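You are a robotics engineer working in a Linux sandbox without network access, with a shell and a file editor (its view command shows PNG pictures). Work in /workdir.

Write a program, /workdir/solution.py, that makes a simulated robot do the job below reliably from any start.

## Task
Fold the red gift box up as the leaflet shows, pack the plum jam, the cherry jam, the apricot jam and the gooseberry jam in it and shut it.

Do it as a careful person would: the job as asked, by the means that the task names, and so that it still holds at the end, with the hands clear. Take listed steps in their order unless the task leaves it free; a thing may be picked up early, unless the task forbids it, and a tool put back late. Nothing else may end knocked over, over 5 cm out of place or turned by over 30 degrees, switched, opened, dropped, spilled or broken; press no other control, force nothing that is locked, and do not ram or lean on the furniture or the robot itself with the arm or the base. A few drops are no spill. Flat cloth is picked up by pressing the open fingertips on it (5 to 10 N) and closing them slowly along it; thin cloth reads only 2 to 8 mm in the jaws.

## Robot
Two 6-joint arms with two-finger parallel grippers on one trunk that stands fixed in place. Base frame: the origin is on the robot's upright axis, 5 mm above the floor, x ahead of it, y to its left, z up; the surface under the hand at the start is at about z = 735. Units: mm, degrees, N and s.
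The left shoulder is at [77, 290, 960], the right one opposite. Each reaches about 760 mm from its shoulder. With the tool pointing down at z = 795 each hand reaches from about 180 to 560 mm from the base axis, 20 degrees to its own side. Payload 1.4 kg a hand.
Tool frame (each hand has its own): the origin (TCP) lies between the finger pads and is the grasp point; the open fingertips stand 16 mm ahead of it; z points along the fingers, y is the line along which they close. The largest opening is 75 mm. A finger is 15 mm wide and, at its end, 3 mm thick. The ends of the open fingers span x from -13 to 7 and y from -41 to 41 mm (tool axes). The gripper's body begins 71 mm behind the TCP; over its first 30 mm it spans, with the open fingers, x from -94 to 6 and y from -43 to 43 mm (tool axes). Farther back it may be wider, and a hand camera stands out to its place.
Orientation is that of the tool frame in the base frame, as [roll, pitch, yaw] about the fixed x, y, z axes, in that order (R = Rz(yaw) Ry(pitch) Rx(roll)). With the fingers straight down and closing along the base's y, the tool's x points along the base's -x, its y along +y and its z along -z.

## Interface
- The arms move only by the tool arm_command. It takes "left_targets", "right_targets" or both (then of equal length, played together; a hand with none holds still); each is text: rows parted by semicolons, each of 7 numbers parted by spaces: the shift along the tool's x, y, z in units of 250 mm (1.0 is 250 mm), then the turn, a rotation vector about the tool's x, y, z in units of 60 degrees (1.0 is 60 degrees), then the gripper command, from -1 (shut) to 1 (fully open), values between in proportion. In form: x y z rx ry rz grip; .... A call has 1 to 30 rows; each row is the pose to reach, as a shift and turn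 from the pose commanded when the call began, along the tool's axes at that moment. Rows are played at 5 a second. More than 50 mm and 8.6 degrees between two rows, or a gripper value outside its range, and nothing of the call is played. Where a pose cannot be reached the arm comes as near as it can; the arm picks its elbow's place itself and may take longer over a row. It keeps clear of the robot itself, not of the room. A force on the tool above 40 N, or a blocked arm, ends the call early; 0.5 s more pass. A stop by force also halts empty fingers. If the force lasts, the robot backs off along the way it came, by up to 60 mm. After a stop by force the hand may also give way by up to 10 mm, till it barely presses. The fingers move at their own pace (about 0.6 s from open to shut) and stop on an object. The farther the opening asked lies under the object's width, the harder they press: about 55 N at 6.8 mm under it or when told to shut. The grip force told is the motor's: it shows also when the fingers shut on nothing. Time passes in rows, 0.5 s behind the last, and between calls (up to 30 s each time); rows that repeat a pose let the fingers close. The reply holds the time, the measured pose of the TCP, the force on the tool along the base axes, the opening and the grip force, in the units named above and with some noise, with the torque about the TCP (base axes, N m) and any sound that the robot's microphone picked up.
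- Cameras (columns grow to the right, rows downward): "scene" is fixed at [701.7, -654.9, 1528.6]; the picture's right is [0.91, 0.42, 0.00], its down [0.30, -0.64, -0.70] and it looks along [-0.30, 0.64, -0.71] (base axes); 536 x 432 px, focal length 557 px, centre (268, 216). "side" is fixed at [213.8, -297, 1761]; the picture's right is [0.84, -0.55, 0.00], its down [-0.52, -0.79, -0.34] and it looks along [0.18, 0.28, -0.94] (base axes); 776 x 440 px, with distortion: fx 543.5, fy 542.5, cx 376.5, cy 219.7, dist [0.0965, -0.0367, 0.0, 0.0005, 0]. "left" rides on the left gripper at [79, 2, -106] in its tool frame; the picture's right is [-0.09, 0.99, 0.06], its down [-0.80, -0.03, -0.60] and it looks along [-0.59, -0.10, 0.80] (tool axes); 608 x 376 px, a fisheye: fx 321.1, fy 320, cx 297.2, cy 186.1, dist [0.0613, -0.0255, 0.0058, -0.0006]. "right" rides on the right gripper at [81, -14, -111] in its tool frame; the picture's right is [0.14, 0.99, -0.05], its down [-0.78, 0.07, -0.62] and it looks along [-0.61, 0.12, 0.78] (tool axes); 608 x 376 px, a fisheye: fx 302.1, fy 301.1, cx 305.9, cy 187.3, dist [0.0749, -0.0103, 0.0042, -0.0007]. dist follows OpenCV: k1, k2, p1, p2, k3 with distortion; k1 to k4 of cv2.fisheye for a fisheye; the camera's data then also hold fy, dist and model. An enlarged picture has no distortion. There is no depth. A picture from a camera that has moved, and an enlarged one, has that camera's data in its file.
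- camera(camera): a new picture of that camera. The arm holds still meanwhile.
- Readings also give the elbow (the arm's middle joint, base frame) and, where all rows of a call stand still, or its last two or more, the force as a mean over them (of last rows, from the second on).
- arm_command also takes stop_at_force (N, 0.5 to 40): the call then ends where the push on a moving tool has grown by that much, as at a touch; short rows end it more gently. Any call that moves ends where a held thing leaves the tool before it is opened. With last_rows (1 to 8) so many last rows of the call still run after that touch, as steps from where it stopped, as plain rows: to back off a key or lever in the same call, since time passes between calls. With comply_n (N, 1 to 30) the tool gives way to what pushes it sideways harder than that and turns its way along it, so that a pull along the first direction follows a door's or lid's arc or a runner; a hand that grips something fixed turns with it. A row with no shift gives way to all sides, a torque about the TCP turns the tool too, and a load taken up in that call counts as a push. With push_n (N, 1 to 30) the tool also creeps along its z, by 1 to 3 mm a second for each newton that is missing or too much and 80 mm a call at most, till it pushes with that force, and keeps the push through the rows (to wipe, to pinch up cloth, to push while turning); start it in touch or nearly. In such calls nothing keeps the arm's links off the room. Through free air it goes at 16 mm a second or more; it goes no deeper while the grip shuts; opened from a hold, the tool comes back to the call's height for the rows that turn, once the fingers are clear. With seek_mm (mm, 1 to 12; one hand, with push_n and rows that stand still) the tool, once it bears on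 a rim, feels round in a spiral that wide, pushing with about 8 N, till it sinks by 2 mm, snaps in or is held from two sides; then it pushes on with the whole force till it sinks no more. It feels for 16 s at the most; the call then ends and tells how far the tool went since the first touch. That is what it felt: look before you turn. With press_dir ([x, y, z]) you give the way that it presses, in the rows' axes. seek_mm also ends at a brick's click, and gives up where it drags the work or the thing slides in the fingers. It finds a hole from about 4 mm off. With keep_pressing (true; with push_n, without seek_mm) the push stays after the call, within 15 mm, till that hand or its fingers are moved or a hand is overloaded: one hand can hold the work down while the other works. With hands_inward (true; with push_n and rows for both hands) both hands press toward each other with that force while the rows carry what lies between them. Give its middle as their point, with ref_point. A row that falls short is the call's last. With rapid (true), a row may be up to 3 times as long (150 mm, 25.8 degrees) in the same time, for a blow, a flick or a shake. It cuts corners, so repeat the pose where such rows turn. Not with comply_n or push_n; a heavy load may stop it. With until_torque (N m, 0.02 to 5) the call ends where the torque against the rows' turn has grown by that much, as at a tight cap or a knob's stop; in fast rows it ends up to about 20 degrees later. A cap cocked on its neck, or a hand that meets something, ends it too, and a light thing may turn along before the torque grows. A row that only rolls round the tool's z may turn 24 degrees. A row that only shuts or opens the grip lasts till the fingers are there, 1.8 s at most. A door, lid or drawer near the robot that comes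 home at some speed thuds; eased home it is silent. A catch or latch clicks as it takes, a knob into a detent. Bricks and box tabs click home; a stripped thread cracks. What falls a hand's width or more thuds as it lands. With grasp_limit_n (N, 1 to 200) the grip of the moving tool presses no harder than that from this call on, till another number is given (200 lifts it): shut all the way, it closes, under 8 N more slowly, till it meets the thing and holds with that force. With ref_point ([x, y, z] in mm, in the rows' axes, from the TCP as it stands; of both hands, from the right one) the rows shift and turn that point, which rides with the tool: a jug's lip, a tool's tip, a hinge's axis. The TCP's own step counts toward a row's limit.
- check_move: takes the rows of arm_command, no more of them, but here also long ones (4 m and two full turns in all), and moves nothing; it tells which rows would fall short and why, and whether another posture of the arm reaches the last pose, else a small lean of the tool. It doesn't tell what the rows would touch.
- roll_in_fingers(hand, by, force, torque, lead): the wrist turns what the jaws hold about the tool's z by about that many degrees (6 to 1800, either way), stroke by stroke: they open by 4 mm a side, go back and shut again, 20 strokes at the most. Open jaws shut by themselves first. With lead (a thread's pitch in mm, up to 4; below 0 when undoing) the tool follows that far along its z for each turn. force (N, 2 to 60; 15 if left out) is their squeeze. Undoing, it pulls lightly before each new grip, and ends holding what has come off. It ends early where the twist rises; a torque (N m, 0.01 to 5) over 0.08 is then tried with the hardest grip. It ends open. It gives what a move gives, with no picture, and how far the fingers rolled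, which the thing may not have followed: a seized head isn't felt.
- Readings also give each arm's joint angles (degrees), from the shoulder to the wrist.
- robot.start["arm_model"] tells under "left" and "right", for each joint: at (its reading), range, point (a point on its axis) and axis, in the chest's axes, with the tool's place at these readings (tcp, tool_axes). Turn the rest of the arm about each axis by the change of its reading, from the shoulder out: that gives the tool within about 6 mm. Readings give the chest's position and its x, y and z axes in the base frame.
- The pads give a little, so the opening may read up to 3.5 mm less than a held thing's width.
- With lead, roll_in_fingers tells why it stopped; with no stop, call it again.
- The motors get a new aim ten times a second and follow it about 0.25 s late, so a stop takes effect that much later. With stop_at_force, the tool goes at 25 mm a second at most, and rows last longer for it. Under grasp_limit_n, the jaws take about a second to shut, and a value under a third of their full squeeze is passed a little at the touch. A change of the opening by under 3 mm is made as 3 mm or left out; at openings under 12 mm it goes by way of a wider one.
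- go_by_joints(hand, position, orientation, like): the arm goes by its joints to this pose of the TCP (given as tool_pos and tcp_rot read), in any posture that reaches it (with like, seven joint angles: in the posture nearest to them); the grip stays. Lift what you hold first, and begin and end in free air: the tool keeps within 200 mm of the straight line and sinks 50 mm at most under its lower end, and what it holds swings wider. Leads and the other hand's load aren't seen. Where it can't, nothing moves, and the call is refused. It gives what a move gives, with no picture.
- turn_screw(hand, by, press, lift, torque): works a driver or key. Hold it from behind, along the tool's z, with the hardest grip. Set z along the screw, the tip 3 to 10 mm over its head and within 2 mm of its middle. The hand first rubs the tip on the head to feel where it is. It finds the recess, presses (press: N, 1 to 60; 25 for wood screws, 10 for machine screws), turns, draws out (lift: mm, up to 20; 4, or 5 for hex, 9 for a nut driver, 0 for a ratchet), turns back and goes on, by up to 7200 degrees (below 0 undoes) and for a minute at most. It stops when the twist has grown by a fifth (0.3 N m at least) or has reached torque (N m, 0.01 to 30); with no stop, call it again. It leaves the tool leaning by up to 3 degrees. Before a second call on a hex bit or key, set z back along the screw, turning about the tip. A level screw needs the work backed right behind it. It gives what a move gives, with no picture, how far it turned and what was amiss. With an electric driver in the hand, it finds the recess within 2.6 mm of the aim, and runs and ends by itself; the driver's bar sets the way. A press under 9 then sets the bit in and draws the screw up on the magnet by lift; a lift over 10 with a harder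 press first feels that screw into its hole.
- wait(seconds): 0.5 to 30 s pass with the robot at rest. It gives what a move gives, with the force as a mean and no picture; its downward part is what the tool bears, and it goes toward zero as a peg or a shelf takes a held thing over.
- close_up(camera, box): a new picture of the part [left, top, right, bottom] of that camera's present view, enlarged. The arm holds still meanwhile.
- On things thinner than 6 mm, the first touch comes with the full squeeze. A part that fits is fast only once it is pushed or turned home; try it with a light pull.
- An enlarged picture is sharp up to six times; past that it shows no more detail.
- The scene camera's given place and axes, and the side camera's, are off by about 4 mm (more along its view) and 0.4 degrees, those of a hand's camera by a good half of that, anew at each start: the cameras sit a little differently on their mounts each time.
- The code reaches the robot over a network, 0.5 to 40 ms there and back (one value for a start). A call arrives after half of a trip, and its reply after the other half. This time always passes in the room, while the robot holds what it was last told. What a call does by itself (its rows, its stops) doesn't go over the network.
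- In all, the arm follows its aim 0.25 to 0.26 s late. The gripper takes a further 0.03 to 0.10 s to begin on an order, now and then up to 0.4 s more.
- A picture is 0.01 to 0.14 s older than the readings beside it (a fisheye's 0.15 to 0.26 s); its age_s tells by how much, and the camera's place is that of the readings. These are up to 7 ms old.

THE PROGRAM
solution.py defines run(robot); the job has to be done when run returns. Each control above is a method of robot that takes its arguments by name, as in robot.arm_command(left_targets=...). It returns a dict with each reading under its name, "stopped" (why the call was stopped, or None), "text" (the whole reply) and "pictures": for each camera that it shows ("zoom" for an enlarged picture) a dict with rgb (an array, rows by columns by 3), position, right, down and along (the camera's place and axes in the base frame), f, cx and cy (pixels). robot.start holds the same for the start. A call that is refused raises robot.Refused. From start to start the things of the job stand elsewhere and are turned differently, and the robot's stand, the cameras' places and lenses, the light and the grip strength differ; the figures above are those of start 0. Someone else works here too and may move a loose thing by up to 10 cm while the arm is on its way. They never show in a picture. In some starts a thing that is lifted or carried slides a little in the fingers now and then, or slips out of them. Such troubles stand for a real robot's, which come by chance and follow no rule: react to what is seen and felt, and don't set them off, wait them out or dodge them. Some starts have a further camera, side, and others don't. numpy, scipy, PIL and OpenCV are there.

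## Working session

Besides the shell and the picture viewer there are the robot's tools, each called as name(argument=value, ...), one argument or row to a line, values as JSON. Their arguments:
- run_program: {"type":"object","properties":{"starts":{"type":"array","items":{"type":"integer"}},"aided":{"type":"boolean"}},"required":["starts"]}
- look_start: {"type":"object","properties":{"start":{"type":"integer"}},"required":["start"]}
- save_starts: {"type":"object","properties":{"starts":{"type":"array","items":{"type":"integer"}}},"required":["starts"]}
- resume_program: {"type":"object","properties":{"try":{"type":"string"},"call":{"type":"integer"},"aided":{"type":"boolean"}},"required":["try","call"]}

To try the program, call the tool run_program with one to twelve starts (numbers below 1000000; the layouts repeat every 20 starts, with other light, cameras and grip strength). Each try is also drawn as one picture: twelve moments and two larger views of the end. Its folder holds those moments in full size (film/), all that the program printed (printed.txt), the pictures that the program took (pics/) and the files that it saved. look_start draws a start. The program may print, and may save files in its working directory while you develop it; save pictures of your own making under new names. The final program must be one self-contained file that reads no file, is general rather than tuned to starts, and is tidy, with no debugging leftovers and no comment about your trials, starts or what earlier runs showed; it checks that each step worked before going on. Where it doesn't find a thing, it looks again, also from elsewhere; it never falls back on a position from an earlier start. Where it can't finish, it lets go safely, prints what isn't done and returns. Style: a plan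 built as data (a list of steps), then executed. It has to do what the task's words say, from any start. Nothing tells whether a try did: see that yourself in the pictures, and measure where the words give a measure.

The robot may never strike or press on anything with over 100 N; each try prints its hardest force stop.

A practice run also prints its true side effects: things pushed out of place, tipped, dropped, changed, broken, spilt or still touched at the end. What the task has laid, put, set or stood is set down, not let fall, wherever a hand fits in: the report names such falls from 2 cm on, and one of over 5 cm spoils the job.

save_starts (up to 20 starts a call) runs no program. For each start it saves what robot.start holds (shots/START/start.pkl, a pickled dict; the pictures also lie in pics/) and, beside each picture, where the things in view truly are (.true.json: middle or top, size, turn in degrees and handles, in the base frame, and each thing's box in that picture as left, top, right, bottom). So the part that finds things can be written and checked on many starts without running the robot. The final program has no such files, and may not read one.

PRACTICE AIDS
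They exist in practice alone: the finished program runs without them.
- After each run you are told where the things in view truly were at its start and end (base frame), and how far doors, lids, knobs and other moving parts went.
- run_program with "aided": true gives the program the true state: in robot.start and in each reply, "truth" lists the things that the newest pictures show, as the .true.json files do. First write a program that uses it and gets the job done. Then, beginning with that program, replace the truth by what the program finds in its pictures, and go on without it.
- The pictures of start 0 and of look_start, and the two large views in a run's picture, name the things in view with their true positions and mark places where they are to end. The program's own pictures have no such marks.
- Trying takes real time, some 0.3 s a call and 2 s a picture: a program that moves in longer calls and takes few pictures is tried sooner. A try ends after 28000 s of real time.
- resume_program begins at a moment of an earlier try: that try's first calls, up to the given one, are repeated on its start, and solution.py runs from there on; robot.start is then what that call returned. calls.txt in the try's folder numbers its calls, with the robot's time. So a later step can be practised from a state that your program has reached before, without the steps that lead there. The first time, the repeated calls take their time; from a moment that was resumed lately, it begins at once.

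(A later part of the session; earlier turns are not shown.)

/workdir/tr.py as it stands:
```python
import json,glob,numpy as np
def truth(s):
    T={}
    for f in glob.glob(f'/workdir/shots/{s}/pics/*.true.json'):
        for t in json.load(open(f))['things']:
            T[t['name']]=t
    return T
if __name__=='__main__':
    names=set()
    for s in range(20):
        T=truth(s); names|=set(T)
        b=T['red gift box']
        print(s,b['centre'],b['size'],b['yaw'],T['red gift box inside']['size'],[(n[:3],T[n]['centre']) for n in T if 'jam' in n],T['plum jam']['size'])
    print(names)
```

View /workdir/runs/065_start16/film.png

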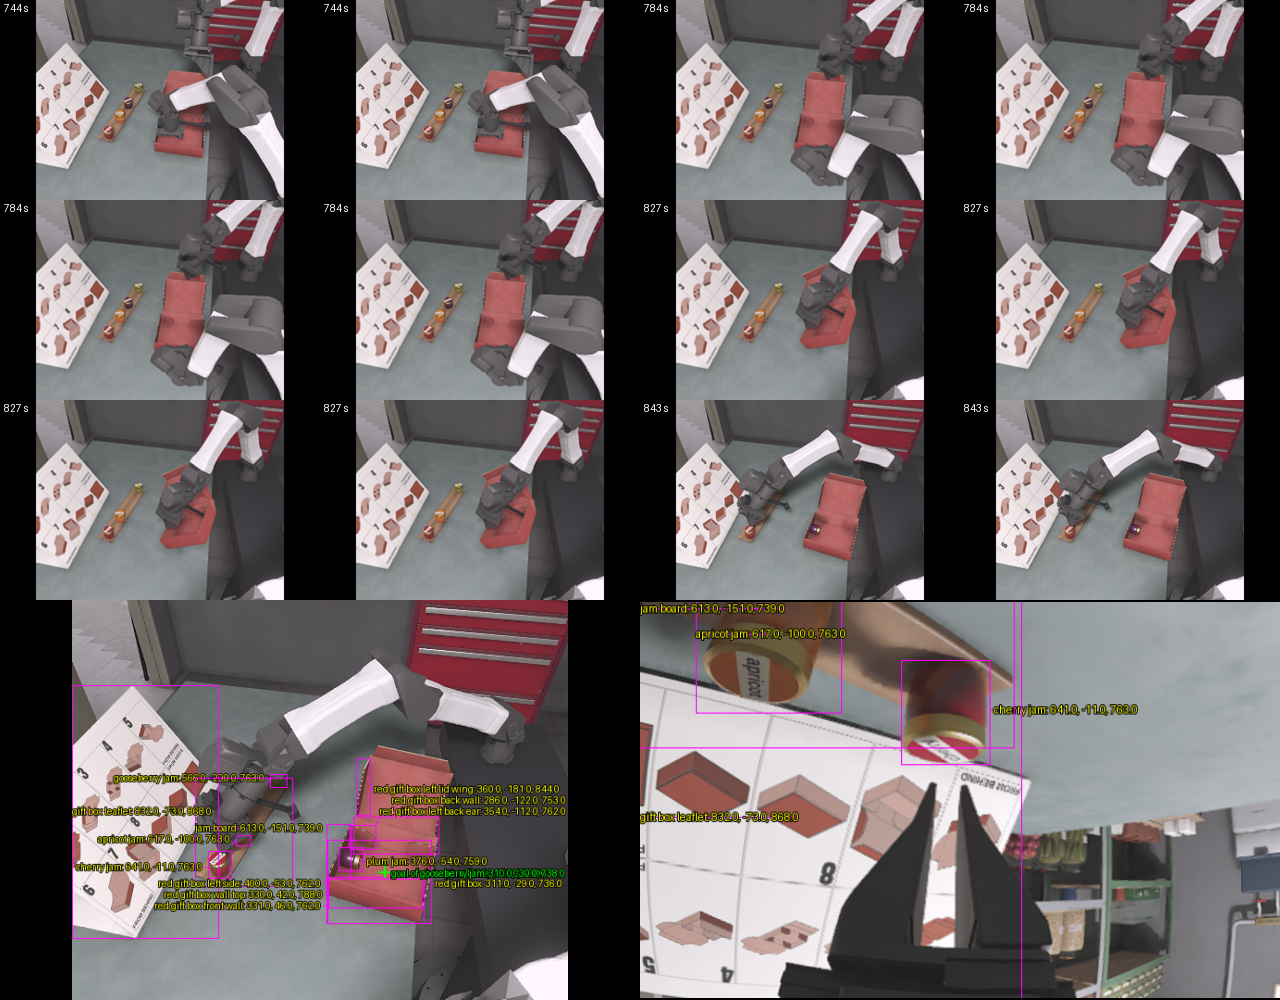

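```bash
cd /workdir && ls -la . src dev && cat mk.sh && wc -l src/* dev/x5.py dev/harness.py dev/env2.py
```

```text
.:
total 6656
drwxr-xr-x  9 agent agent    4096 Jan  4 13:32 .
drwxr-xr-x 22 root  root     4096 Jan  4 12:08 ..
drwxr-xr-x  2 agent agent    4096 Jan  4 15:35 __pycache__
drwxr-xr-x  2 agent agent    4096 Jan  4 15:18 dev
-rw-r--r--  1 agent agent 1247499 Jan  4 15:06 m.png
-rw-r--r--  1 agent agent 3287708 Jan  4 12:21 m1.png
-rw-r--r--  1 agent agent 2150816 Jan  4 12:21 m2.png
-rw-r--r--  1 agent agent     150 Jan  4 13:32 mk.sh
-rw-r--r--  1 agent agent     597 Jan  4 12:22 mm.py
-rw-r--r--  1 agent agent     577 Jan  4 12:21 mont.py
drwxr-xr-x  2 agent agent    4096 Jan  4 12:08 pics
drwxr-xr-x 68 agent agent    4096 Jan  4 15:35 runs
drwxr-xr-x 42 agent agent    4096 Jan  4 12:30 shots
-rw-r--r--  1 agent agent   68668 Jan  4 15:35 solution.py
drwxr-xr-x  2 agent agent    4096 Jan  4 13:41 src
drwxr-xr-x  3 agent agent    4096 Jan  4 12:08 start0
-rw-r--r--  1 agent agent     500 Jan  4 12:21 tr.py

dev:
total 420
drwxr-xr-x 2 agent agent   4096 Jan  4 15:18 .
drwxr-xr-x 9 agent agent   4096 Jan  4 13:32 ..
-rw-r--r-- 1 agent agent    412 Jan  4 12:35 an0.py
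-rw-r--r-- 1 agent agent    280 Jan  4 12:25 an1.py
-rw-r--r-- 1 agent agent    682 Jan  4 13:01 an10.py
-rw-r--r-- 1 agent agent    973 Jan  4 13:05 an11.py
-rw-r--r-- 1 agent agent    797 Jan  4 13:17 an12.py
-rw-r--r-- 1 agent agent   2245 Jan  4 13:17 an13.py
-rw-r--r-- 1 agent agent    611 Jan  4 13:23 an14.py
-rw-r--r-- 1 agent agent    819 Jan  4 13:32 an15.py
-rw-r--r-- 1 agent agent   1379 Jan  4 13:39 an16.py
-rw-r--r-- 1 agent agent   1053 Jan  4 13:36 an17.py
-rw-r--r-- 1 agent agent    683 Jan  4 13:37 an18.py
-rw-r--r-- 1 agent agent   1933 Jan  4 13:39 an19.py
-rw-r--r-- 1 agent agent   1806 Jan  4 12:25 an2.py
-rw-r--r-- 1 agent agent   2439 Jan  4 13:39 an20.py
-rw-r--r-- 1 agent agent    792 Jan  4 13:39 an21.py
-rw-r--r-- 1 agent agent   1266 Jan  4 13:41 an22.py
-rw-r--r-- 1 agent agent    299 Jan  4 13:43 an23.py
-rw-r--r-- 1 agent agent    571 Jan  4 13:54 an24.py
-rw-r--r-- 1 agent agent    977 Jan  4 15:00 an25.py
-rw-r--r-- 1 agent agent    443 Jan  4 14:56 an26.py
-rw-r--r-- 1 agent agent   1391 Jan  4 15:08 an27.py
-rw-r--r-- 1 agent agent    338 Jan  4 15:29 an28.py
-rw-r--r-- 1 agent agent    627 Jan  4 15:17 an29.py
-rw-r--r-- 1 agent agent    465 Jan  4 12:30 an3.py
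-rw-r--r-- 1 agent agent   1082 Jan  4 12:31 an4.py
-rw-r--r-- 1 agent agent   2688 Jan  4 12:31 an5.py
-rw-r--r-- 1 agent agent   1086 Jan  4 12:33 an6.py
-rw-r--r-- 1 agent agent    641 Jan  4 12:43 an7.py
-rw-r--r-- 1 agent agent   1094 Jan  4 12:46 an8.py
-rw-r--r-- 1 agent agent    800 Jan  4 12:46 an9.py
-rw-r--r-- 1 agent agent 126931 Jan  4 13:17 cm.pkl
-rw-r--r-- 1 agent agent   1668 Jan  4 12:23 e1.py
-rw-r--r-- 1 agent agent   1771 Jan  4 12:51 e2.py
-rw-r--r-- 1 agent agent   1755 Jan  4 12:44 e3.py
-rw-r--r-- 1 agent agent   1428 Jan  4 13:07 e4.py
-rw-r--r-- 1 agent agent    289 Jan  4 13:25 e5.py
-rw-r--r-- 1 agent agent   1742 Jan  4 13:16 e6.py
-rw-r--r-- 1 agent agent    174 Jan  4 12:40 env.py
-rw-r--r-- 1 agent agent   2118 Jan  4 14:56 env2.py
-rw-r--r-- 1 agent agent   3871 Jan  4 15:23 harness.py
-rw-r--r-- 1 agent agent   2467 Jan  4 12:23 lib0.py
-rw-r--r-- 1 agent agent   6882 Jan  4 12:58 lib1.py
-rw-r--r-- 1 agent agent   4101 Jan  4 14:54 old_clamp.py
-rw-r--r-- 1 agent agent   1969 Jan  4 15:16 old_heel.py
-rw-r--r-- 1 agent agent   4073 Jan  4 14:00 old_pinch.py
-rw-r--r-- 1 agent agent   2896 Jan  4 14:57 old_ridge.py
-rw-r--r-- 1 agent agent   5654 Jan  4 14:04 old_twohand.py
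-rw-r--r-- 1 agent agent  39305 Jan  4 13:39 poses.pkl
-rw-r--r-- 1 agent agent   2165 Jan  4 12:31 vis0.py
-rw-r--r-- 1 agent agent   1667 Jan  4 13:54 viz.py
-rw-r--r-- 1 agent agent    820 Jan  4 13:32 x1.py
-rw-r--r-- 1 agent agent    151 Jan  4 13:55 x2.py
-rw-r--r-- 1 agent agent    802 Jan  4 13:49 x3.py
-rw-r--r-- 1 agent agent   3077 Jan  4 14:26 x4.py
-rw-r--r-- 1 agent agent  11210 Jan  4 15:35 x5.py
-rw-r--r-- 1 agent agent   1193 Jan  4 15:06 x6.py
-rw-r--r-- 1 agent agent  11312 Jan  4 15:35 xt.py

src:
total 72
drwxr-xr-x 2 agent agent  4096 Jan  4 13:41 .
drwxr-xr-x 9 agent agent  4096 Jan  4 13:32 ..
-rw-r--r-- 1 agent agent 15178 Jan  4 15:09 a_geom.py
-rw-r--r-- 1 agent agent 14522 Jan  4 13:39 b_vision.py
-rw-r--r-- 1 agent agent 13645 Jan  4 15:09 c_motion.py
-rw-r--r-- 1 agent agent  1973 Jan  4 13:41 d_watch.py
-rw-r--r-- 1 agent agent  8269 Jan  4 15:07 e_fold.py
if [ -z "$1" ]; then cat src/*.py > solution.py; else cat src/[a-y]_*.py dev/harness.py dev/$1.py > solution.py; fi
python3 -m py_compile solution.py
  348 src/a_geom.py
  259 src/b_vision.py
  281 src/c_motion.py
   40 src/d_watch.py
  172 src/e_fold.py
  161 dev/x5.py
   63 dev/harness.py
   40 dev/env2.py
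 1364 total
```

```bash
cd /workdir && cat src/a_geom.py
```

```text
"""Fold the gift box up, pack the four jams in it and shut it.

Lengths are in mm, angles in degrees and forces in N. The box frame has its origin in the
middle of the box's floor; u points to the left side, v to the front wall and z up.
"""
import itertools
import re
from collections import namedtuple
from contextlib import suppress

import cv2
import numpy as np
from scipy.ndimage import map_coordinates
from scipy.spatial import ConvexHull
from scipy.spatial.transform import Rotation

# ---------------------------------------------------------------- geometry

X, Y, Z = np.eye(3)
NONE = np.zeros(3)
DOWN = np.diag([-1.0, 1.0, -1.0])
HANDS = ("left", "right")


def sind(angle):
    return np.sin(np.radians(angle))


def cosd(angle):
    return np.cos(np.radians(angle))


def atan2d(y, x):
    return np.degrees(np.arctan2(y, x))


def wrap(angle):
    return (angle + 180) % 360 - 180


def norm(vectors):
    return np.linalg.norm(vectors, axis=-1)


def unit(vectors):
    return vectors / (norm(vectors)[..., None] + 1e-12)


def turn(axis, angle):
    return cv2.Rodrigues(np.asarray(axis, float) * np.radians(angle))[0]


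def rotvec(rotation):
    return Rotation.from_matrix(rotation).as_rotvec(degrees=True)


def pointing(yaw, tilt=0, toward=0):
    """A tool that points down, its camera looking along `yaw`, its fingers tilted `toward`."""
    return turn([sind(toward), -cosd(toward), 0], tilt) @ turn(Z, yaw) @ DOWN


def closing(along):
    """A tool that points down and closes along a level direction."""
    return np.column_stack([np.cross(Z, along), along, -Z])


def leaning(toward, angle):
    """The turn that leans the body of an upright tool toward a level direction."""
    return turn(np.cross(Z, toward), angle)


def twist(axis, point):
    """The motion of one degree about a line, as (shift of the origin, turn)."""
    return np.radians(np.r_[np.cross(point, axis), axis])


def free_moves(axes, point):
    return [np.r_[axis, NONE] for axis in axes.T] + [twist(axis, point) for axis in axes.T]


class Camera:
    """The lens and the place of the camera that took a picture."""

    def __init__(self, picture):
        self.place = np.array(picture["position"], float)
        self.axes = np.array([picture["right"], picture["down"], picture["along"]], float).T
        self.focal = np.array([picture["f"], picture.get("fy", picture["f"])], float)
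        self.centre = np.array([picture["cx"], picture["cy"]], float) - 0.5
        self.dist = None if picture.get("dist") is None else np.array(picture["dist"], float)
        self.fisheye = picture.get("model") == "fisheye"
        self.size = np.array(picture["rgb"].shape[1::-1])

    def project(self, points):
        x, y, z = np.moveaxis((np.asarray(points) - self.place) @ self.axes, -1, 0)
        if self.fisheye:
            radius = np.hypot(x, y) + 1e-9
            angle = np.minimum(np.arctan2(radius, z), 1.5)
            scale = angle * np.polyval(np.r_[self.dist[::-1], 1], angle**2) / radius
            a, b = x * scale, y * scale
        else:
            a, b = x / np.maximum(z, 1), y / np.maximum(z, 1)
            if self.dist is not None:
                k1, k2, p1, p2, k3 = self.dist
                r2 = np.minimum(a * a + b * b, 1)
                scale = 1 + r2 * (k1 + r2 * (k2 + r2 * k3))
                a, b = (a * scale + 2 * p1 * a * b + p2 * (r2 + 2 * a * a),
                        b * scale + p1 * (r2 + 2 * b * b) + 2 * p2 * a * b)
        return np.stack([a, b], -1) * self.focal + self.centre

    def rays(self, pixels):
        flat = ((np.asarray(pixels, float) - self.centre) / self.focal).reshape(-1, 1, 2)
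        if self.dist is not None:
            undistort = cv2.fisheye.undistortPoints if self.fisheye else cv2.undistortPoints
            flat = undistort(flat, np.eye(3), self.dist)
        rays = unit(np.c_[flat[:, 0], np.ones(len(flat))]) @ self.axes.T
        return rays.reshape(np.shape(pixels)[:-1] + (3,))


# ---------------------------------------------------------------- the arms

SHELF = np.array([[-160.0, -425, 800], [160, 425, 860]])  # the slab that carries both arms
MAST = np.array([[-20.0, 0, z, 45] for z in range(880, 1700, 50)])
JOINTS = [0, 1, 3, 4, 5, 6]
STIFFNESS = np.array([80, 80, 80, 10, 10, 10.0])  # N m per radian
FRICTION_LAG = np.array([0.27, 0.28, 0.28, 0.62, 0.72, 0.72])
LOAD_LAG = np.array([0.095, 0.095, 0.095, 0.25, 0.25, 0.25])  # per N m on the motor
UPPER_ARM, FOREARM, WRIST_DROP = 264.0, np.array([245.0, 0, 60]), 74.0
WRIST = np.array([-44.0, 0, -166.3])  # where the last two axes meet, in the tool frame
LINK_MASS = np.array([1.2, 0.85, 0.46, 0.35, 0.7])
TIP = np.array([0, 0, 16.0])
HEEL = np.array([-87.0, 0, -71])  # the far edge of the gripper's body
OPEN = 75.0
# Balls (x, y, z, radius) that cover a finger, the gripper's body and the wrist motor.
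FINGER_BALLS = np.array([[1, 1, 11, 5], [-3, 2, 0, 7], [-9, 3, -12, 10], [-3, 9, -28, 11],
                         [-28, 5, -32, 11], [-6, 16, -48, 15], [-62, 10, -52, 14]], float)
BODY_BALLS = np.array([[-14, 30, -72, 22], [-14, -30, -72, 22], [-80, 32, -70, 22],
                       [-80, -32, -70, 22], [-44, 0, -112, 36], [40, 0, -112, 12],
                       [89, 0, -116, 22], [-40, 0, -174, 38]], float)
MOTOR_BALLS = np.array([[68, 0, 0, 35], [64, 0, 26, 34], [10, 0, 68, 48]], float)
FINGER_HULL = np.array([[7, 0, 16], [-4, 0, 16], [7, 2, 16], [7, 8, -10], [7, 29, -48], [7, 29, -60],
                        [7, 0, -60], [-45, 0, -30], [-97, 0, -48], [-97, 29, -52]], float)
FINGER_PLANES = [ConvexHull(part).equations for part in (
    [[7, 0, 16], [-4, 0, 16], [7, 3, 16], [-4, 2, 16], [7, 0, -10], [7, 8, -10], [-27, 0, -10], [-27, 6, -10]],
    [[7, 0, -10], [7, 8, -10], [-27, 0, -10], [-27, 6, -10], [7, 0, -30], [7, 19, -30], [-45, 0, -30], [-45, 12, -30]],
    [[7, 0, -30], [7, 19, -30], [-45, 0, -30], [-45, 12, -30], *itertools.product((7, -97), (0, 29), (-48, -90))])]

Frames = namedtuple("Frames", "tcp tool axes points wrist")


class Arm:
    """The kinematics of one arm; joint angles are taken as for the left one."""

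    def __init__(self, hand, start):
        model = start["arm_model"][hand]
        self.hand = hand
        self.foot = np.r_[model["point"][0][:2], start["chest position"][2]]
        sign = 1 if hand == "left" else -1
        self.signs = np.array([sign, 1, 1, 1, sign, sign])
        limits = np.array([self.angles(ends) for ends in np.array(model["range"]).T])
        self.low, self.high = limits.min(0), limits.max(0)

    def angles(self, reading):
        middle = np.array([0, 0, 90, 90, 90, 0.0])
        return (np.asarray(reading, float)[JOINTS] - middle) * self.signs

    def forward(self, q):
        swing = turn(Z, -q[0])
        upper, fore, wrist = (swing @ turn(Y, pitch) for pitch in np.cumsum(q[1:4]))
        shoulder = self.foot + 20 * swing[:, 0]
        elbow = shoulder + UPPER_ARM * upper[:, 2]
        knuckle = elbow + fore @ FOREARM
        centre = knuckle - WRIST_DROP * wrist[:, 2]
        tool = wrist @ turn(X, q[4]) @ turn(Z, q[5]) @ DOWN
        across = swing[:, 1]
        axes = np.array([-Z, across, across, across, wrist[:, 0], -tool[:, 2]])
        points = np.array([self.foot, shoulder, elbow, knuckle, centre, centre])
        return Frames(centre - tool @ WRIST, tool, axes, points, wrist)

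    def inverse(self, tcp, tool):
        """Joint angles for a pose; they lie outside the limits where it can't be reached."""
        centre = tcp + tool @ WRIST - self.foot
        swing = atan2d(centre[1], centre[0])
        m = turn(Z, -swing) @ tool @ DOWN
        pitch = atan2d(m[0, 2], m[2, 2])
        out = np.hypot(*centre[:2]) - 20 + WRIST_DROP * sind(pitch)
        up = centre[2] + WRIST_DROP * cosd(pitch)
        span, fore = np.hypot(out, up), norm(FOREARM)
        lift, bend = np.degrees(np.arccos(np.clip(
            [(UPPER_ARM**2 + span**2 - fore**2) / (2 * UPPER_ARM * span),
             (span**2 - UPPER_ARM**2 - fore**2) / (2 * UPPER_ARM * fore)], -1, 1)))
        shoulder = atan2d(out, up) - lift
        elbow = bend - atan2d(FOREARM[0], FOREARM[2])
        return np.array([-swing, shoulder, elbow, pitch - shoulder - elbow,
                         np.degrees(np.arcsin(-m[1, 2])), atan2d(m[1, 0], m[1, 1])])

    def rows(self, start, end):
        """The fewest even steps between two postures of which each fits into a row."""
        for count in itertools.count(int(abs(end - start).max() / 9) + 1):
            postures = np.linspace(start, end, count + 1)
            frames = [self.forward(q) for q in postures]
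            if all(norm(b.tcp - a.tcp) < 40 and norm(rotvec(b.tool @ a.tool.T)) < 8
                   for a, b in zip(frames, frames[1:])):
                return postures[1:]

    def slack(self, q):
        """How far the joints stay from their limits and from a stretched elbow."""
        return min(np.min(q - self.low), np.min(self.high - q), q[2] + 62)

    def weight_torque(self, q):
        frames = self.forward(q)
        _, shoulder, elbow, knuckle, centre, _ = frames.points
        masses = np.array([(shoulder + elbow) / 2, (elbow + knuckle) / 2, centre + 60 * frames.wrist[:, 0],
                           centre, centre + frames.tool @ [10, 0, 75]])
        first = [0, 0, 1, 2, 3, 4]
        arms = [LINK_MASS[k:] @ (masses[k:] - point) for k, point in zip(first, frames.points)]
        return np.sum(np.cross(arms, -0.00981 * Z) * frames.axes, 1)

    def levers(self, q, at=TIP):
        """Rows that turn a force at a point of the tool into joint torques (N m)."""
        frames = self.forward(q)
        return np.cross(frames.axes, frames.tcp + frames.tool @ at - frames.points) / 1000


def arm_balls(frames, gap):
    """Balls that cover an arm; those of the fingers come first."""
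    finger = FINGER_BALLS + [0, gap / 2, 0, 0]
    hand = np.vstack([finger, finger * [1, -1, 1, 1], BODY_BALLS])
    _, shoulder, elbow, knuckle, centre, _ = frames.points
    links = np.vstack([np.linspace(knuckle, elbow, 6)[1:], np.linspace(elbow, shoulder, 6)[1:]])
    return np.vstack([np.c_[hand[:, :3] @ frames.tool.T + frames.tcp, hand[:, 3]],
                      np.c_[MOTOR_BALLS[:, :3] @ frames.wrist.T + centre, MOTOR_BALLS[:, 3]],
                      np.c_[links, [42, 44, 50, 62, 55, 48, 48, 48, 48, 55]]])


def gap_between(balls, others):
    if not len(others):
        return np.inf
    return np.min(norm(balls[:, None, :3] - others[:, :3]) - balls[:, None, 3] - others[:, 3])


def gap_to_shelf(balls):
    outside = np.maximum(SHELF[0] - balls[:, :3], balls[:, :3] - SHELF[1])
    return np.min(norm(np.maximum(outside, 0)) + np.minimum(outside.max(1), 0) - balls[:, 3])


# ---------------------------------------------------------------- the box

HALF_CARD = 1.5
# A panel hinges on its parent along the line through `pivot`; flat, it reaches out along `out`.
Panel = namedtuple("Panel", "parent pivot out outline")


def mirrored(half):
    return half + [(-u, v) for u, v in reversed(half)]


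def make_panels():
    panels = {
        "floor": Panel(None, NONE, X, mirrored([(91.5, -76.6), (91.5, 76.5)])),
        "front": Panel("floor", 76.5 * Y, Y, mirrored([(93.2, 76.5), (93.2, 127.6)])),
        "top": Panel("front", 127.6 * Y, Y, mirrored([(89.2, 127.6), (89.2, 134.2)])),
        "inner": Panel("top", 134.2 * Y, Y, mirrored([(89, 134.2), (86, 183.8), (67, 183.8), (65, 186.7),
                                                      (35, 186.7), (33, 183.8)])),
        "back": Panel("floor", -76.6 * Y, -Y, mirrored([(91.7, -127.8), (91.7, -76.6)])),
        "lid": Panel("back", -127.8 * Y, -Y, mirrored([(88, -270.7), (88, -127.8)])),
        "flap": Panel("lid", -270.7 * Y, -Y, mirrored([(70.5, -314.3), (82.3, -270.7)])),
    }
    side = [(91.5, -74), (142.8, -74), (142.8, 74), (91.5, 74)]
    ear = [(95, 73.2), (141, 73.2), (141, 114), (131, 132.7), (95, 132.7)]
    wing = [(87, -264.8), (129.7, -248.7), (129.7, -181.5), (118.5, -160), (112, -150), (104, -141.5),
            (94, -135.7), (87, -134.5)]
    for name, s in (("left", 1), ("right", -1)):
        def placed(outline, t=1):
            return [(s * u, t * v) for u, v in outline][::s * t]
        panels[f"{name} side"] = Panel("floor", 91.5 * s * X, s * X, placed(side))
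        panels[f"{name} front ear"] = Panel(f"{name} side", 73.2 * Y, Y, placed(ear))
        panels[f"{name} back ear"] = Panel(f"{name} side", -73.2 * Y, -Y, placed(ear, -1))
        panels[f"{name} wing"] = Panel("lid", 87 * s * X, s * X, placed(wing))
    return panels


def rim_points(panel, spacing=4.0):
    """Points along a flat panel's outline, with the outward direction at each."""
    corners = np.c_[panel.outline, np.zeros(len(panel.outline))]
    points, outward = [], []
    for a, b in zip(corners, np.roll(corners, -1, 0)):
        count = int(norm(b - a) / spacing)
        points += [a + (b - a) * (k + 0.5) / count for k in range(count)]
        outward += [np.cross(unit(b - a), Z)] * count
    return np.array(points), np.array(outward)


def face_points(panel, spacing=12.0):
    outline = np.array(panel.outline, np.float32)
    grid = itertools.product(*(np.linspace(a + 3, b - 3, max(1, round((b - a) / spacing)))
                               for a, b in zip(outline.min(0), outline.max(0))))
    return np.array([(u, v, 0) for u, v in grid if cv2.pointPolygonTest(outline, (u, v), True) > 2])


PANELS = make_panels()
HINGES = list(PANELS)[1:]
RIMS = {name: rim_points(panel) for name, panel in PANELS.items()}
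FACES = {name: face_points(panel) for name, panel in PANELS.items()}


def lineage(name):
    """The hinges between the floor and a panel."""
    return [] if name == "floor" else lineage(PANELS[name].parent) + [name]


class Box:
    """The box at one place with its hinges at given angles."""

    def __init__(self, place, yaw, angles):
        self.place, self.yaw, self.angles = np.array(place, float), float(yaw), dict(angles)
        self.axes = turn(Z, yaw)
        self.frames = {"floor": (self.axes, self.place)}
        for name in HINGES:
            panel = PANELS[name]
            axes, origin = self.frames[panel.parent]
            bent = axes @ turn((panel.out[1], -panel.out[0], 0), self.angles[name])
            self.frames[name] = (bent, origin + (axes - bent) @ panel.pivot)

    def bent(self, angles):
        return Box(self.place, self.yaw, {**self.angles, **angles})

    def at(self, u, v, z):
        return self.place + self.axes @ [u, v, z]

    def local(self, points):
        return (points - self.place) @ self.axes

    def on(self, name, flat):
        """Where points of the flat blank lie now."""
        axes, origin = self.frames[name]
        return np.asarray(flat, float) @ axes.T + origin

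    def hinge(self, name):
        panel = PANELS[name]
        return self.frames[name][0] @ np.cross(panel.out, Z), self.on(name, panel.pivot)

    def cloud(self, names=PANELS):
        return np.vstack([self.on(name, FACES[name]) for name in names])

    def standing(self, names=PANELS):
        points = self.cloud(["floor", *names])
        return points[points[:, 2] > self.place[2] + 5]
```

```bash
cd /workdir && cat src/c_motion.py
```

```text
# ---------------------------------------------------------------- moving

def other(hand):
    return HANDS[hand == "left"]


class Trouble(Exception):
    """A step didn't go as planned."""


class NoRoom(Trouble):
    """An arm can't get where it is needed."""


class Aim(namedtuple("Aim", "point tool gap finger force", defaults=(0, 0, NONE))):
    """Where a fingertip (-1 or 1; 0 is between both) or the "heel" is to be, and how hard it pushes."""

    @property
    def offset(self):
        return HEEL if self.finger == "heel" else TIP + Y * self.finger * self.gap / 2

    @property
    def tcp(self):
        return self.point - self.tool @ self.offset

    def but(self, **changes):
        return self._replace(**changes)

    def by(self, finger):
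        return self.but(finger=finger, point=self.tcp + self.tool @ self.but(finger=finger).offset)

    def shifted(self, shift):
        return self.but(point=self.point + shift, force=NONE)

    def backed(self, distance):
        return self.shifted(-distance * self.tool[:, 2])

    def gap_to(self, points):
        """How far the hand stays from some points."""
        local = (points - self.tcp) @ self.tool
        body = gap_between(BODY_BALLS, np.c_[local, np.zeros(len(local))])
        local[:, 1] = abs(local[:, 1]) - self.gap / 2
        return min(body, *((local @ planes[:, :3].T + planes[:, 3]).max(1).min(initial=99) for planes in FINGER_PLANES))

    def steps_to(self, end, stride):
        start = self.by(end.finger)
        spin = rotvec(end.tool @ start.tool.T)
        count = max(norm(end.point - start.point) / stride, norm(spin) / min(stride, 6),
                    norm(end.force - start.force) / 5, abs(end.gap - start.gap) / 15, 1)
        return [Aim(start.point + f * (end.point - start.point), turn(spin, f) @ start.tool,
                    start.gap + f * (end.gap - start.gap), end.finger, start.force + f * (end.force - start.force))
                for f in np.linspace(0, 1, int(np.ceil(count)) + 1)[1:]]


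class Hand:
    """What one hand was last told."""

    def __init__(self, arm, start):
        self.told = arm.angles(start[arm.hand + "_joint angles"])
        frames = arm.forward(self.told)
        self.aim = Aim(frames.tcp + frames.tool @ TIP, frames.tool, OPEN)
        self.drift = np.zeros(6)
        self.known = False


class Rig:
    """The robot, moved in true coordinates with its errors, friction and softness made up for."""

    def __init__(self, robot):
        self.robot, self.reading = robot, dict(robot.start)
        self.fixed = {name: picture for name, picture in robot.start["pictures"].items() if name not in HANDS}
        self.arms = {hand: Arm(hand, robot.start) for hand in HANDS}
        self.hands = {hand: Hand(self.arms[hand], robot.start) for hand in HANDS}
        self.world = World(self.arms, table=739)
        self.obstacles = np.zeros((0, 4))
        self.carrying = None

    def call(self, control, **arguments):
        reply = getattr(self.robot, control)(**arguments)
        self.reading.update(reply)
        return reply

    def wait(self, seconds):
        self.call("wait", seconds=seconds)

    def joints(self, hand):
        return self.arms[hand].angles(self.reading[hand + "_joint angles"])

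    def gap(self, hand):
        return max(0.0, float(self.reading[hand + "_finger_gap"]))

    def where(self, hand, finger=0):
        frames = self.world.frames(hand, self.joints(hand))
        return Aim(frames.tcp + frames.tool @ TIP, frames.tool, self.gap(hand)).by(finger)

    def solve(self, hand, aim):
        return self.world.joints_for(hand, aim.tcp, aim.tool)

    def balls(self, hand, q, gap):
        return arm_balls(self.world.frames(hand, q), gap)

    def mate_balls(self, hand, aim=None):
        mate = other(hand)
        q, gap = (self.joints(mate), self.gap(mate)) if aim is None else (self.solve(mate, aim), aim.gap)
        return arm_balls(self.arms[mate].forward(q), gap)

    def allowance(self, hand, q, gap, mate):
        """How far a posture is from being refused; a degree short of a joint's limit counts as 2 mm."""
        balls = arm_balls(self.arms[hand].forward(q), gap)
        return min(2 * self.arms[hand].slack(q) - 4, gap_to_shelf(balls) - 16,
                   gap_between(balls, mate) - 10, gap_between(balls, MAST))

    def room_at(self, hand, q, gap, mate):
        balls = self.balls(hand, q, gap)
        body = balls[2 * len(FINGER_BALLS):]
        return min(self.allowance(hand, q, gap, mate), gap_to_shelf(balls) - 6,
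                   gap_between(balls, self.obstacles), np.min(body[:, 2] - body[:, 3]) - self.world.mean[2])

    def room(self, hand, aims, beside=None):
        """The least spare room at some aims, with the other hand where it is or `beside`."""
        least, mate = np.inf, self.mate_balls(hand, beside)
        for aim in aims:
            q = self.solve(hand, aim)
            least = min(least, self.room_at(hand, q, aim.gap, mate))
            if aim.force.any():
                least = min(least, q[2] + 48, self.allowance(hand, q + self.give(hand, q, aim), aim.gap, mate))
            if least < -15:
                break
        return least

    def give(self, hand, q, aim):
        """How far the joints have to be told beyond a posture for the hand to push as aimed."""
        return np.degrees(self.arms[hand].levers(q, aim.offset) @ aim.force / STIFFNESS)

    def lag(self, hand, q, aim):
        arm = self.arms[hand]
        return FRICTION_LAG + LOAD_LAG * abs(arm.levers(q, aim.offset) @ aim.force - arm.weight_torque(q))

    def play(self, hand, postures, **options):
        """Run the arm through (joint angles, opening) pairs, a row each unless they lie too far apart."""
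        arm, state = self.arms[hand], self.hands[hand]
        postures = [(np.clip(q, arm.low + 0.5, arm.high - 0.5), gap) for q, gap in postures]
        while postures:
            starts = [state.told] + [q for q, _ in postures]
            postures = [(step, gap) for start, (q, gap) in zip(starts, postures) for step in arm.rows(start, q)]
            origin, rows = arm.forward(state.told), []
            for q, gap in postures[:30]:
                frames = arm.forward(q)
                row = np.r_[(frames.tcp - origin.tcp) @ origin.tool / 250, rotvec(origin.tool.T @ frames.tool) / 60,
                            np.clip(2 * gap / OPEN - 1, -1, 1)]
                rows.append(" ".join(f"{value:.6f}" for value in row))
            try:
                reply = self.call("arm_command", **{hand + "_targets": "; ".join(rows)}, **options)
                stop = reply["stopped"] or "out of reach" * ("out of reach" in reply["text"])
            except self.robot.Refused as refusal:
                state.aim = self.where(hand)
                raise Trouble(f"a move was refused: {refusal}") from refusal
            state.told, played = q, len(rows)
            if "left the tool" in stop and not self.carrying:  # only card that slid between the jaws
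                self.regain(hand)
                self.regain(other(hand), self.hands[other(hand)].told)
                played = int(re.search(r"row (\d+)|$", stop)[1] or 1)
            elif stop:
                for name, each in self.hands.items():
                    each.told, each.aim, each.known = self.joints(name), self.where(name), False
                raise Trouble(f"the {hand} arm stopped: {stop}")
            postures = postures[played:]

    def posture(self, hand, aim, before):
        """What to tell the joints for an aim, and where they should then be."""
        state, q = self.hands[hand], self.solve(hand, aim)
        state.drift = np.clip(state.drift + (q - before) / 0.15, -1, 1)
        return q + self.lag(hand, q, aim) * state.drift + self.give(hand, q, aim), q

    def move(self, hand, *aims, stride=15, rest=1, jaws=None, **options):
        """Go straight through the aims; `jaws` is an opening to ask for in place of theirs."""
        state, rows = self.hands[hand], []
        q = self.solve(hand, state.aim)
        for aim in aims:
            for step in state.aim.steps_to(aim, stride):
                told, q = self.posture(hand, step, q)
                rows.append((told, step.gap if jaws is None else jaws))
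            state.aim = aim
        self.play(hand, rows + rows[-1:] * rest, **options)

    def settle(self, hand, ways=np.eye(3), within=1.8, jaws=None):
        """Ease out what friction and swing have left of the last move, along the ways that matter."""
        state = self.hands[hand]
        for _ in range(4):
            now, goal = self.joints(hand), self.solve(hand, state.aim)
            if norm(np.atleast_2d(ways) @ (self.where(hand).tcp - state.aim.tcp)) < within:
                break
            off = abs(goal - now) > 0.4 * FRICTION_LAG
            state.drift = np.where(off, np.sign(goal - now), state.drift / 2)
            lag = self.lag(hand, goal, state.aim) * state.drift
            ramp = np.linspace(now + 0.8 * lag, np.where(off, goal + 1.15 * lag, now + lag), 3)
            self.play(hand, [(q, state.aim.gap if jaws is None else jaws) for q in ramp])

    def free_way(self, hand, postures, gap):
        """The least spare room along a way through postures, the card included."""
        card = np.c_[self.world.box.cloud(), np.full(sum(map(len, FACES.values())), 6)]
        way = np.vstack([np.linspace(a, b, int(abs(a - b).max() / 8) + 3)[1:] for a, b in zip(postures, postures[1:])])
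        mate = self.mate_balls(hand)
        return min(min(self.room_at(hand, q, gap, mate), gap_between(self.balls(hand, q, gap), card)) for q in way[:-1])

    def travel(self, hand, aim, **options):
        """Go through free air to an aim, by a detour if the direct way is blocked."""
        state = self.hands[hand]
        if not state.known:
            self.regain(hand)
        start, end, gap = self.solve(hand, state.aim), self.solve(hand, aim), max(aim.gap, state.aim.gap)
        lifts = [np.array([side, -lift, lift / 4, 0, 0, 0]) for side in (0, -15 * self.arms[hand].signs[0])
                 for lift in (8, 16, 28)]
        ways = [[start, end]] + [[start, start + lift, end + lift, end] for lift in lifts]
        ways += [[start, start + lift, self.solve(hand, self.parked(hand)), end + lift, end] for lift in lifts[:2]]
        rated = []
        for way in ways:
            rated.append((self.free_way(hand, way, gap), way))
            if rated[-1][0] > 6:
                break
        room, way = max(rated, key=lambda pair: pair[0])
        if room < -6:
            raise NoRoom(f"no free way for the {hand} arm")
        jaws = options.pop("jaws", aim.gap)
        state.aim = aim
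        told, _ = self.posture(hand, aim, way[-2])
        self.play(hand, [(q, jaws) for q in way[1:-1] + [told] * 2], **options)

    def regain(self, hand, then=None):
        """A stop leaves the commanded pose unknown; give one outright, and go on to a posture."""
        state, arm = self.hands[hand], self.arms[hand]
        state.told, state.known = self.joints(hand), False
        q = np.clip(state.told, arm.low + 3, arm.high - 3)
        frames = arm.forward(q)
        angles = Rotation.from_matrix(frames.tool).as_euler("xyz", degrees=True)
        with suppress(self.robot.Refused):
            self.call("go_by_joints", hand=hand, position=frames.tcp.tolist(), orientation=angles.tolist())
            state.told, state.known = q, True
        if then is not None:
            self.play(hand, [(step, state.aim.gap) for step in np.linspace(state.told, then, 5)[1:]])

    def parked(self, hand):
        side = self.arms[hand].signs[0]
        return Aim(np.array([300, 440 * side, 950.0]), pointing(25 * side, 10, 25 * side))

    def park(self, *hands):
        for hand in hands:
            if norm(self.hands[hand].aim.point - self.parked(hand).point) > 1 or not self.hands[hand].known:
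                self.travel(hand, self.parked(hand))

    def bearing(self, hand, point):
        reach = point - self.arms[hand].foot
        return atan2d(reach[1], reach[0])

    def snap(self, source, around=None):
        """A new view; of a fixed camera, the part that holds the given points."""
        if around is None:
            picture = self.call("camera", camera=source)["pictures"][source]
        else:
            camera = Camera(self.fixed[source])
            pixels = camera.project(around)
            half = np.max(np.ptp(pixels, axis=0) / camera.size) * camera.size / 2 + 28
            middle = np.clip((pixels.min(0) + pixels.max(0)) / 2, 20, camera.size - 20)
            part = np.clip([middle - half, middle + half], 0, camera.size).ravel()
            picture = self.call("close_up", camera=source, box=[int(edge) for edge in part])["pictures"]["zoom"]
        return View(source, picture, {hand: self.joints(hand) for hand in HANDS}, {hand: self.gap(hand) for hand in HANDS})

    def peer(self, hand, target, yaw, tilt, toward, height):
        """Take a hand camera's picture of a target; the angles count from the arm's own bearing."""
        bearing = self.bearing(hand, target)
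        for lean, share in itertools.product((0, 10, 20, 30), (1, 0.7, 0.3)):
            tool = (turn([sind(bearing), -cosd(bearing), 0], lean)
                    @ pointing(bearing + share * yaw, tilt, bearing + share * toward))
            aim = Aim(target - tool @ [-25, 0, height], tool)
            if self.room(hand, [aim]) > 5:
                self.travel(hand, aim)
                self.wait(1)
                return self.snap(hand)
        raise NoRoom(f"the {hand} camera can't be brought into view")
```

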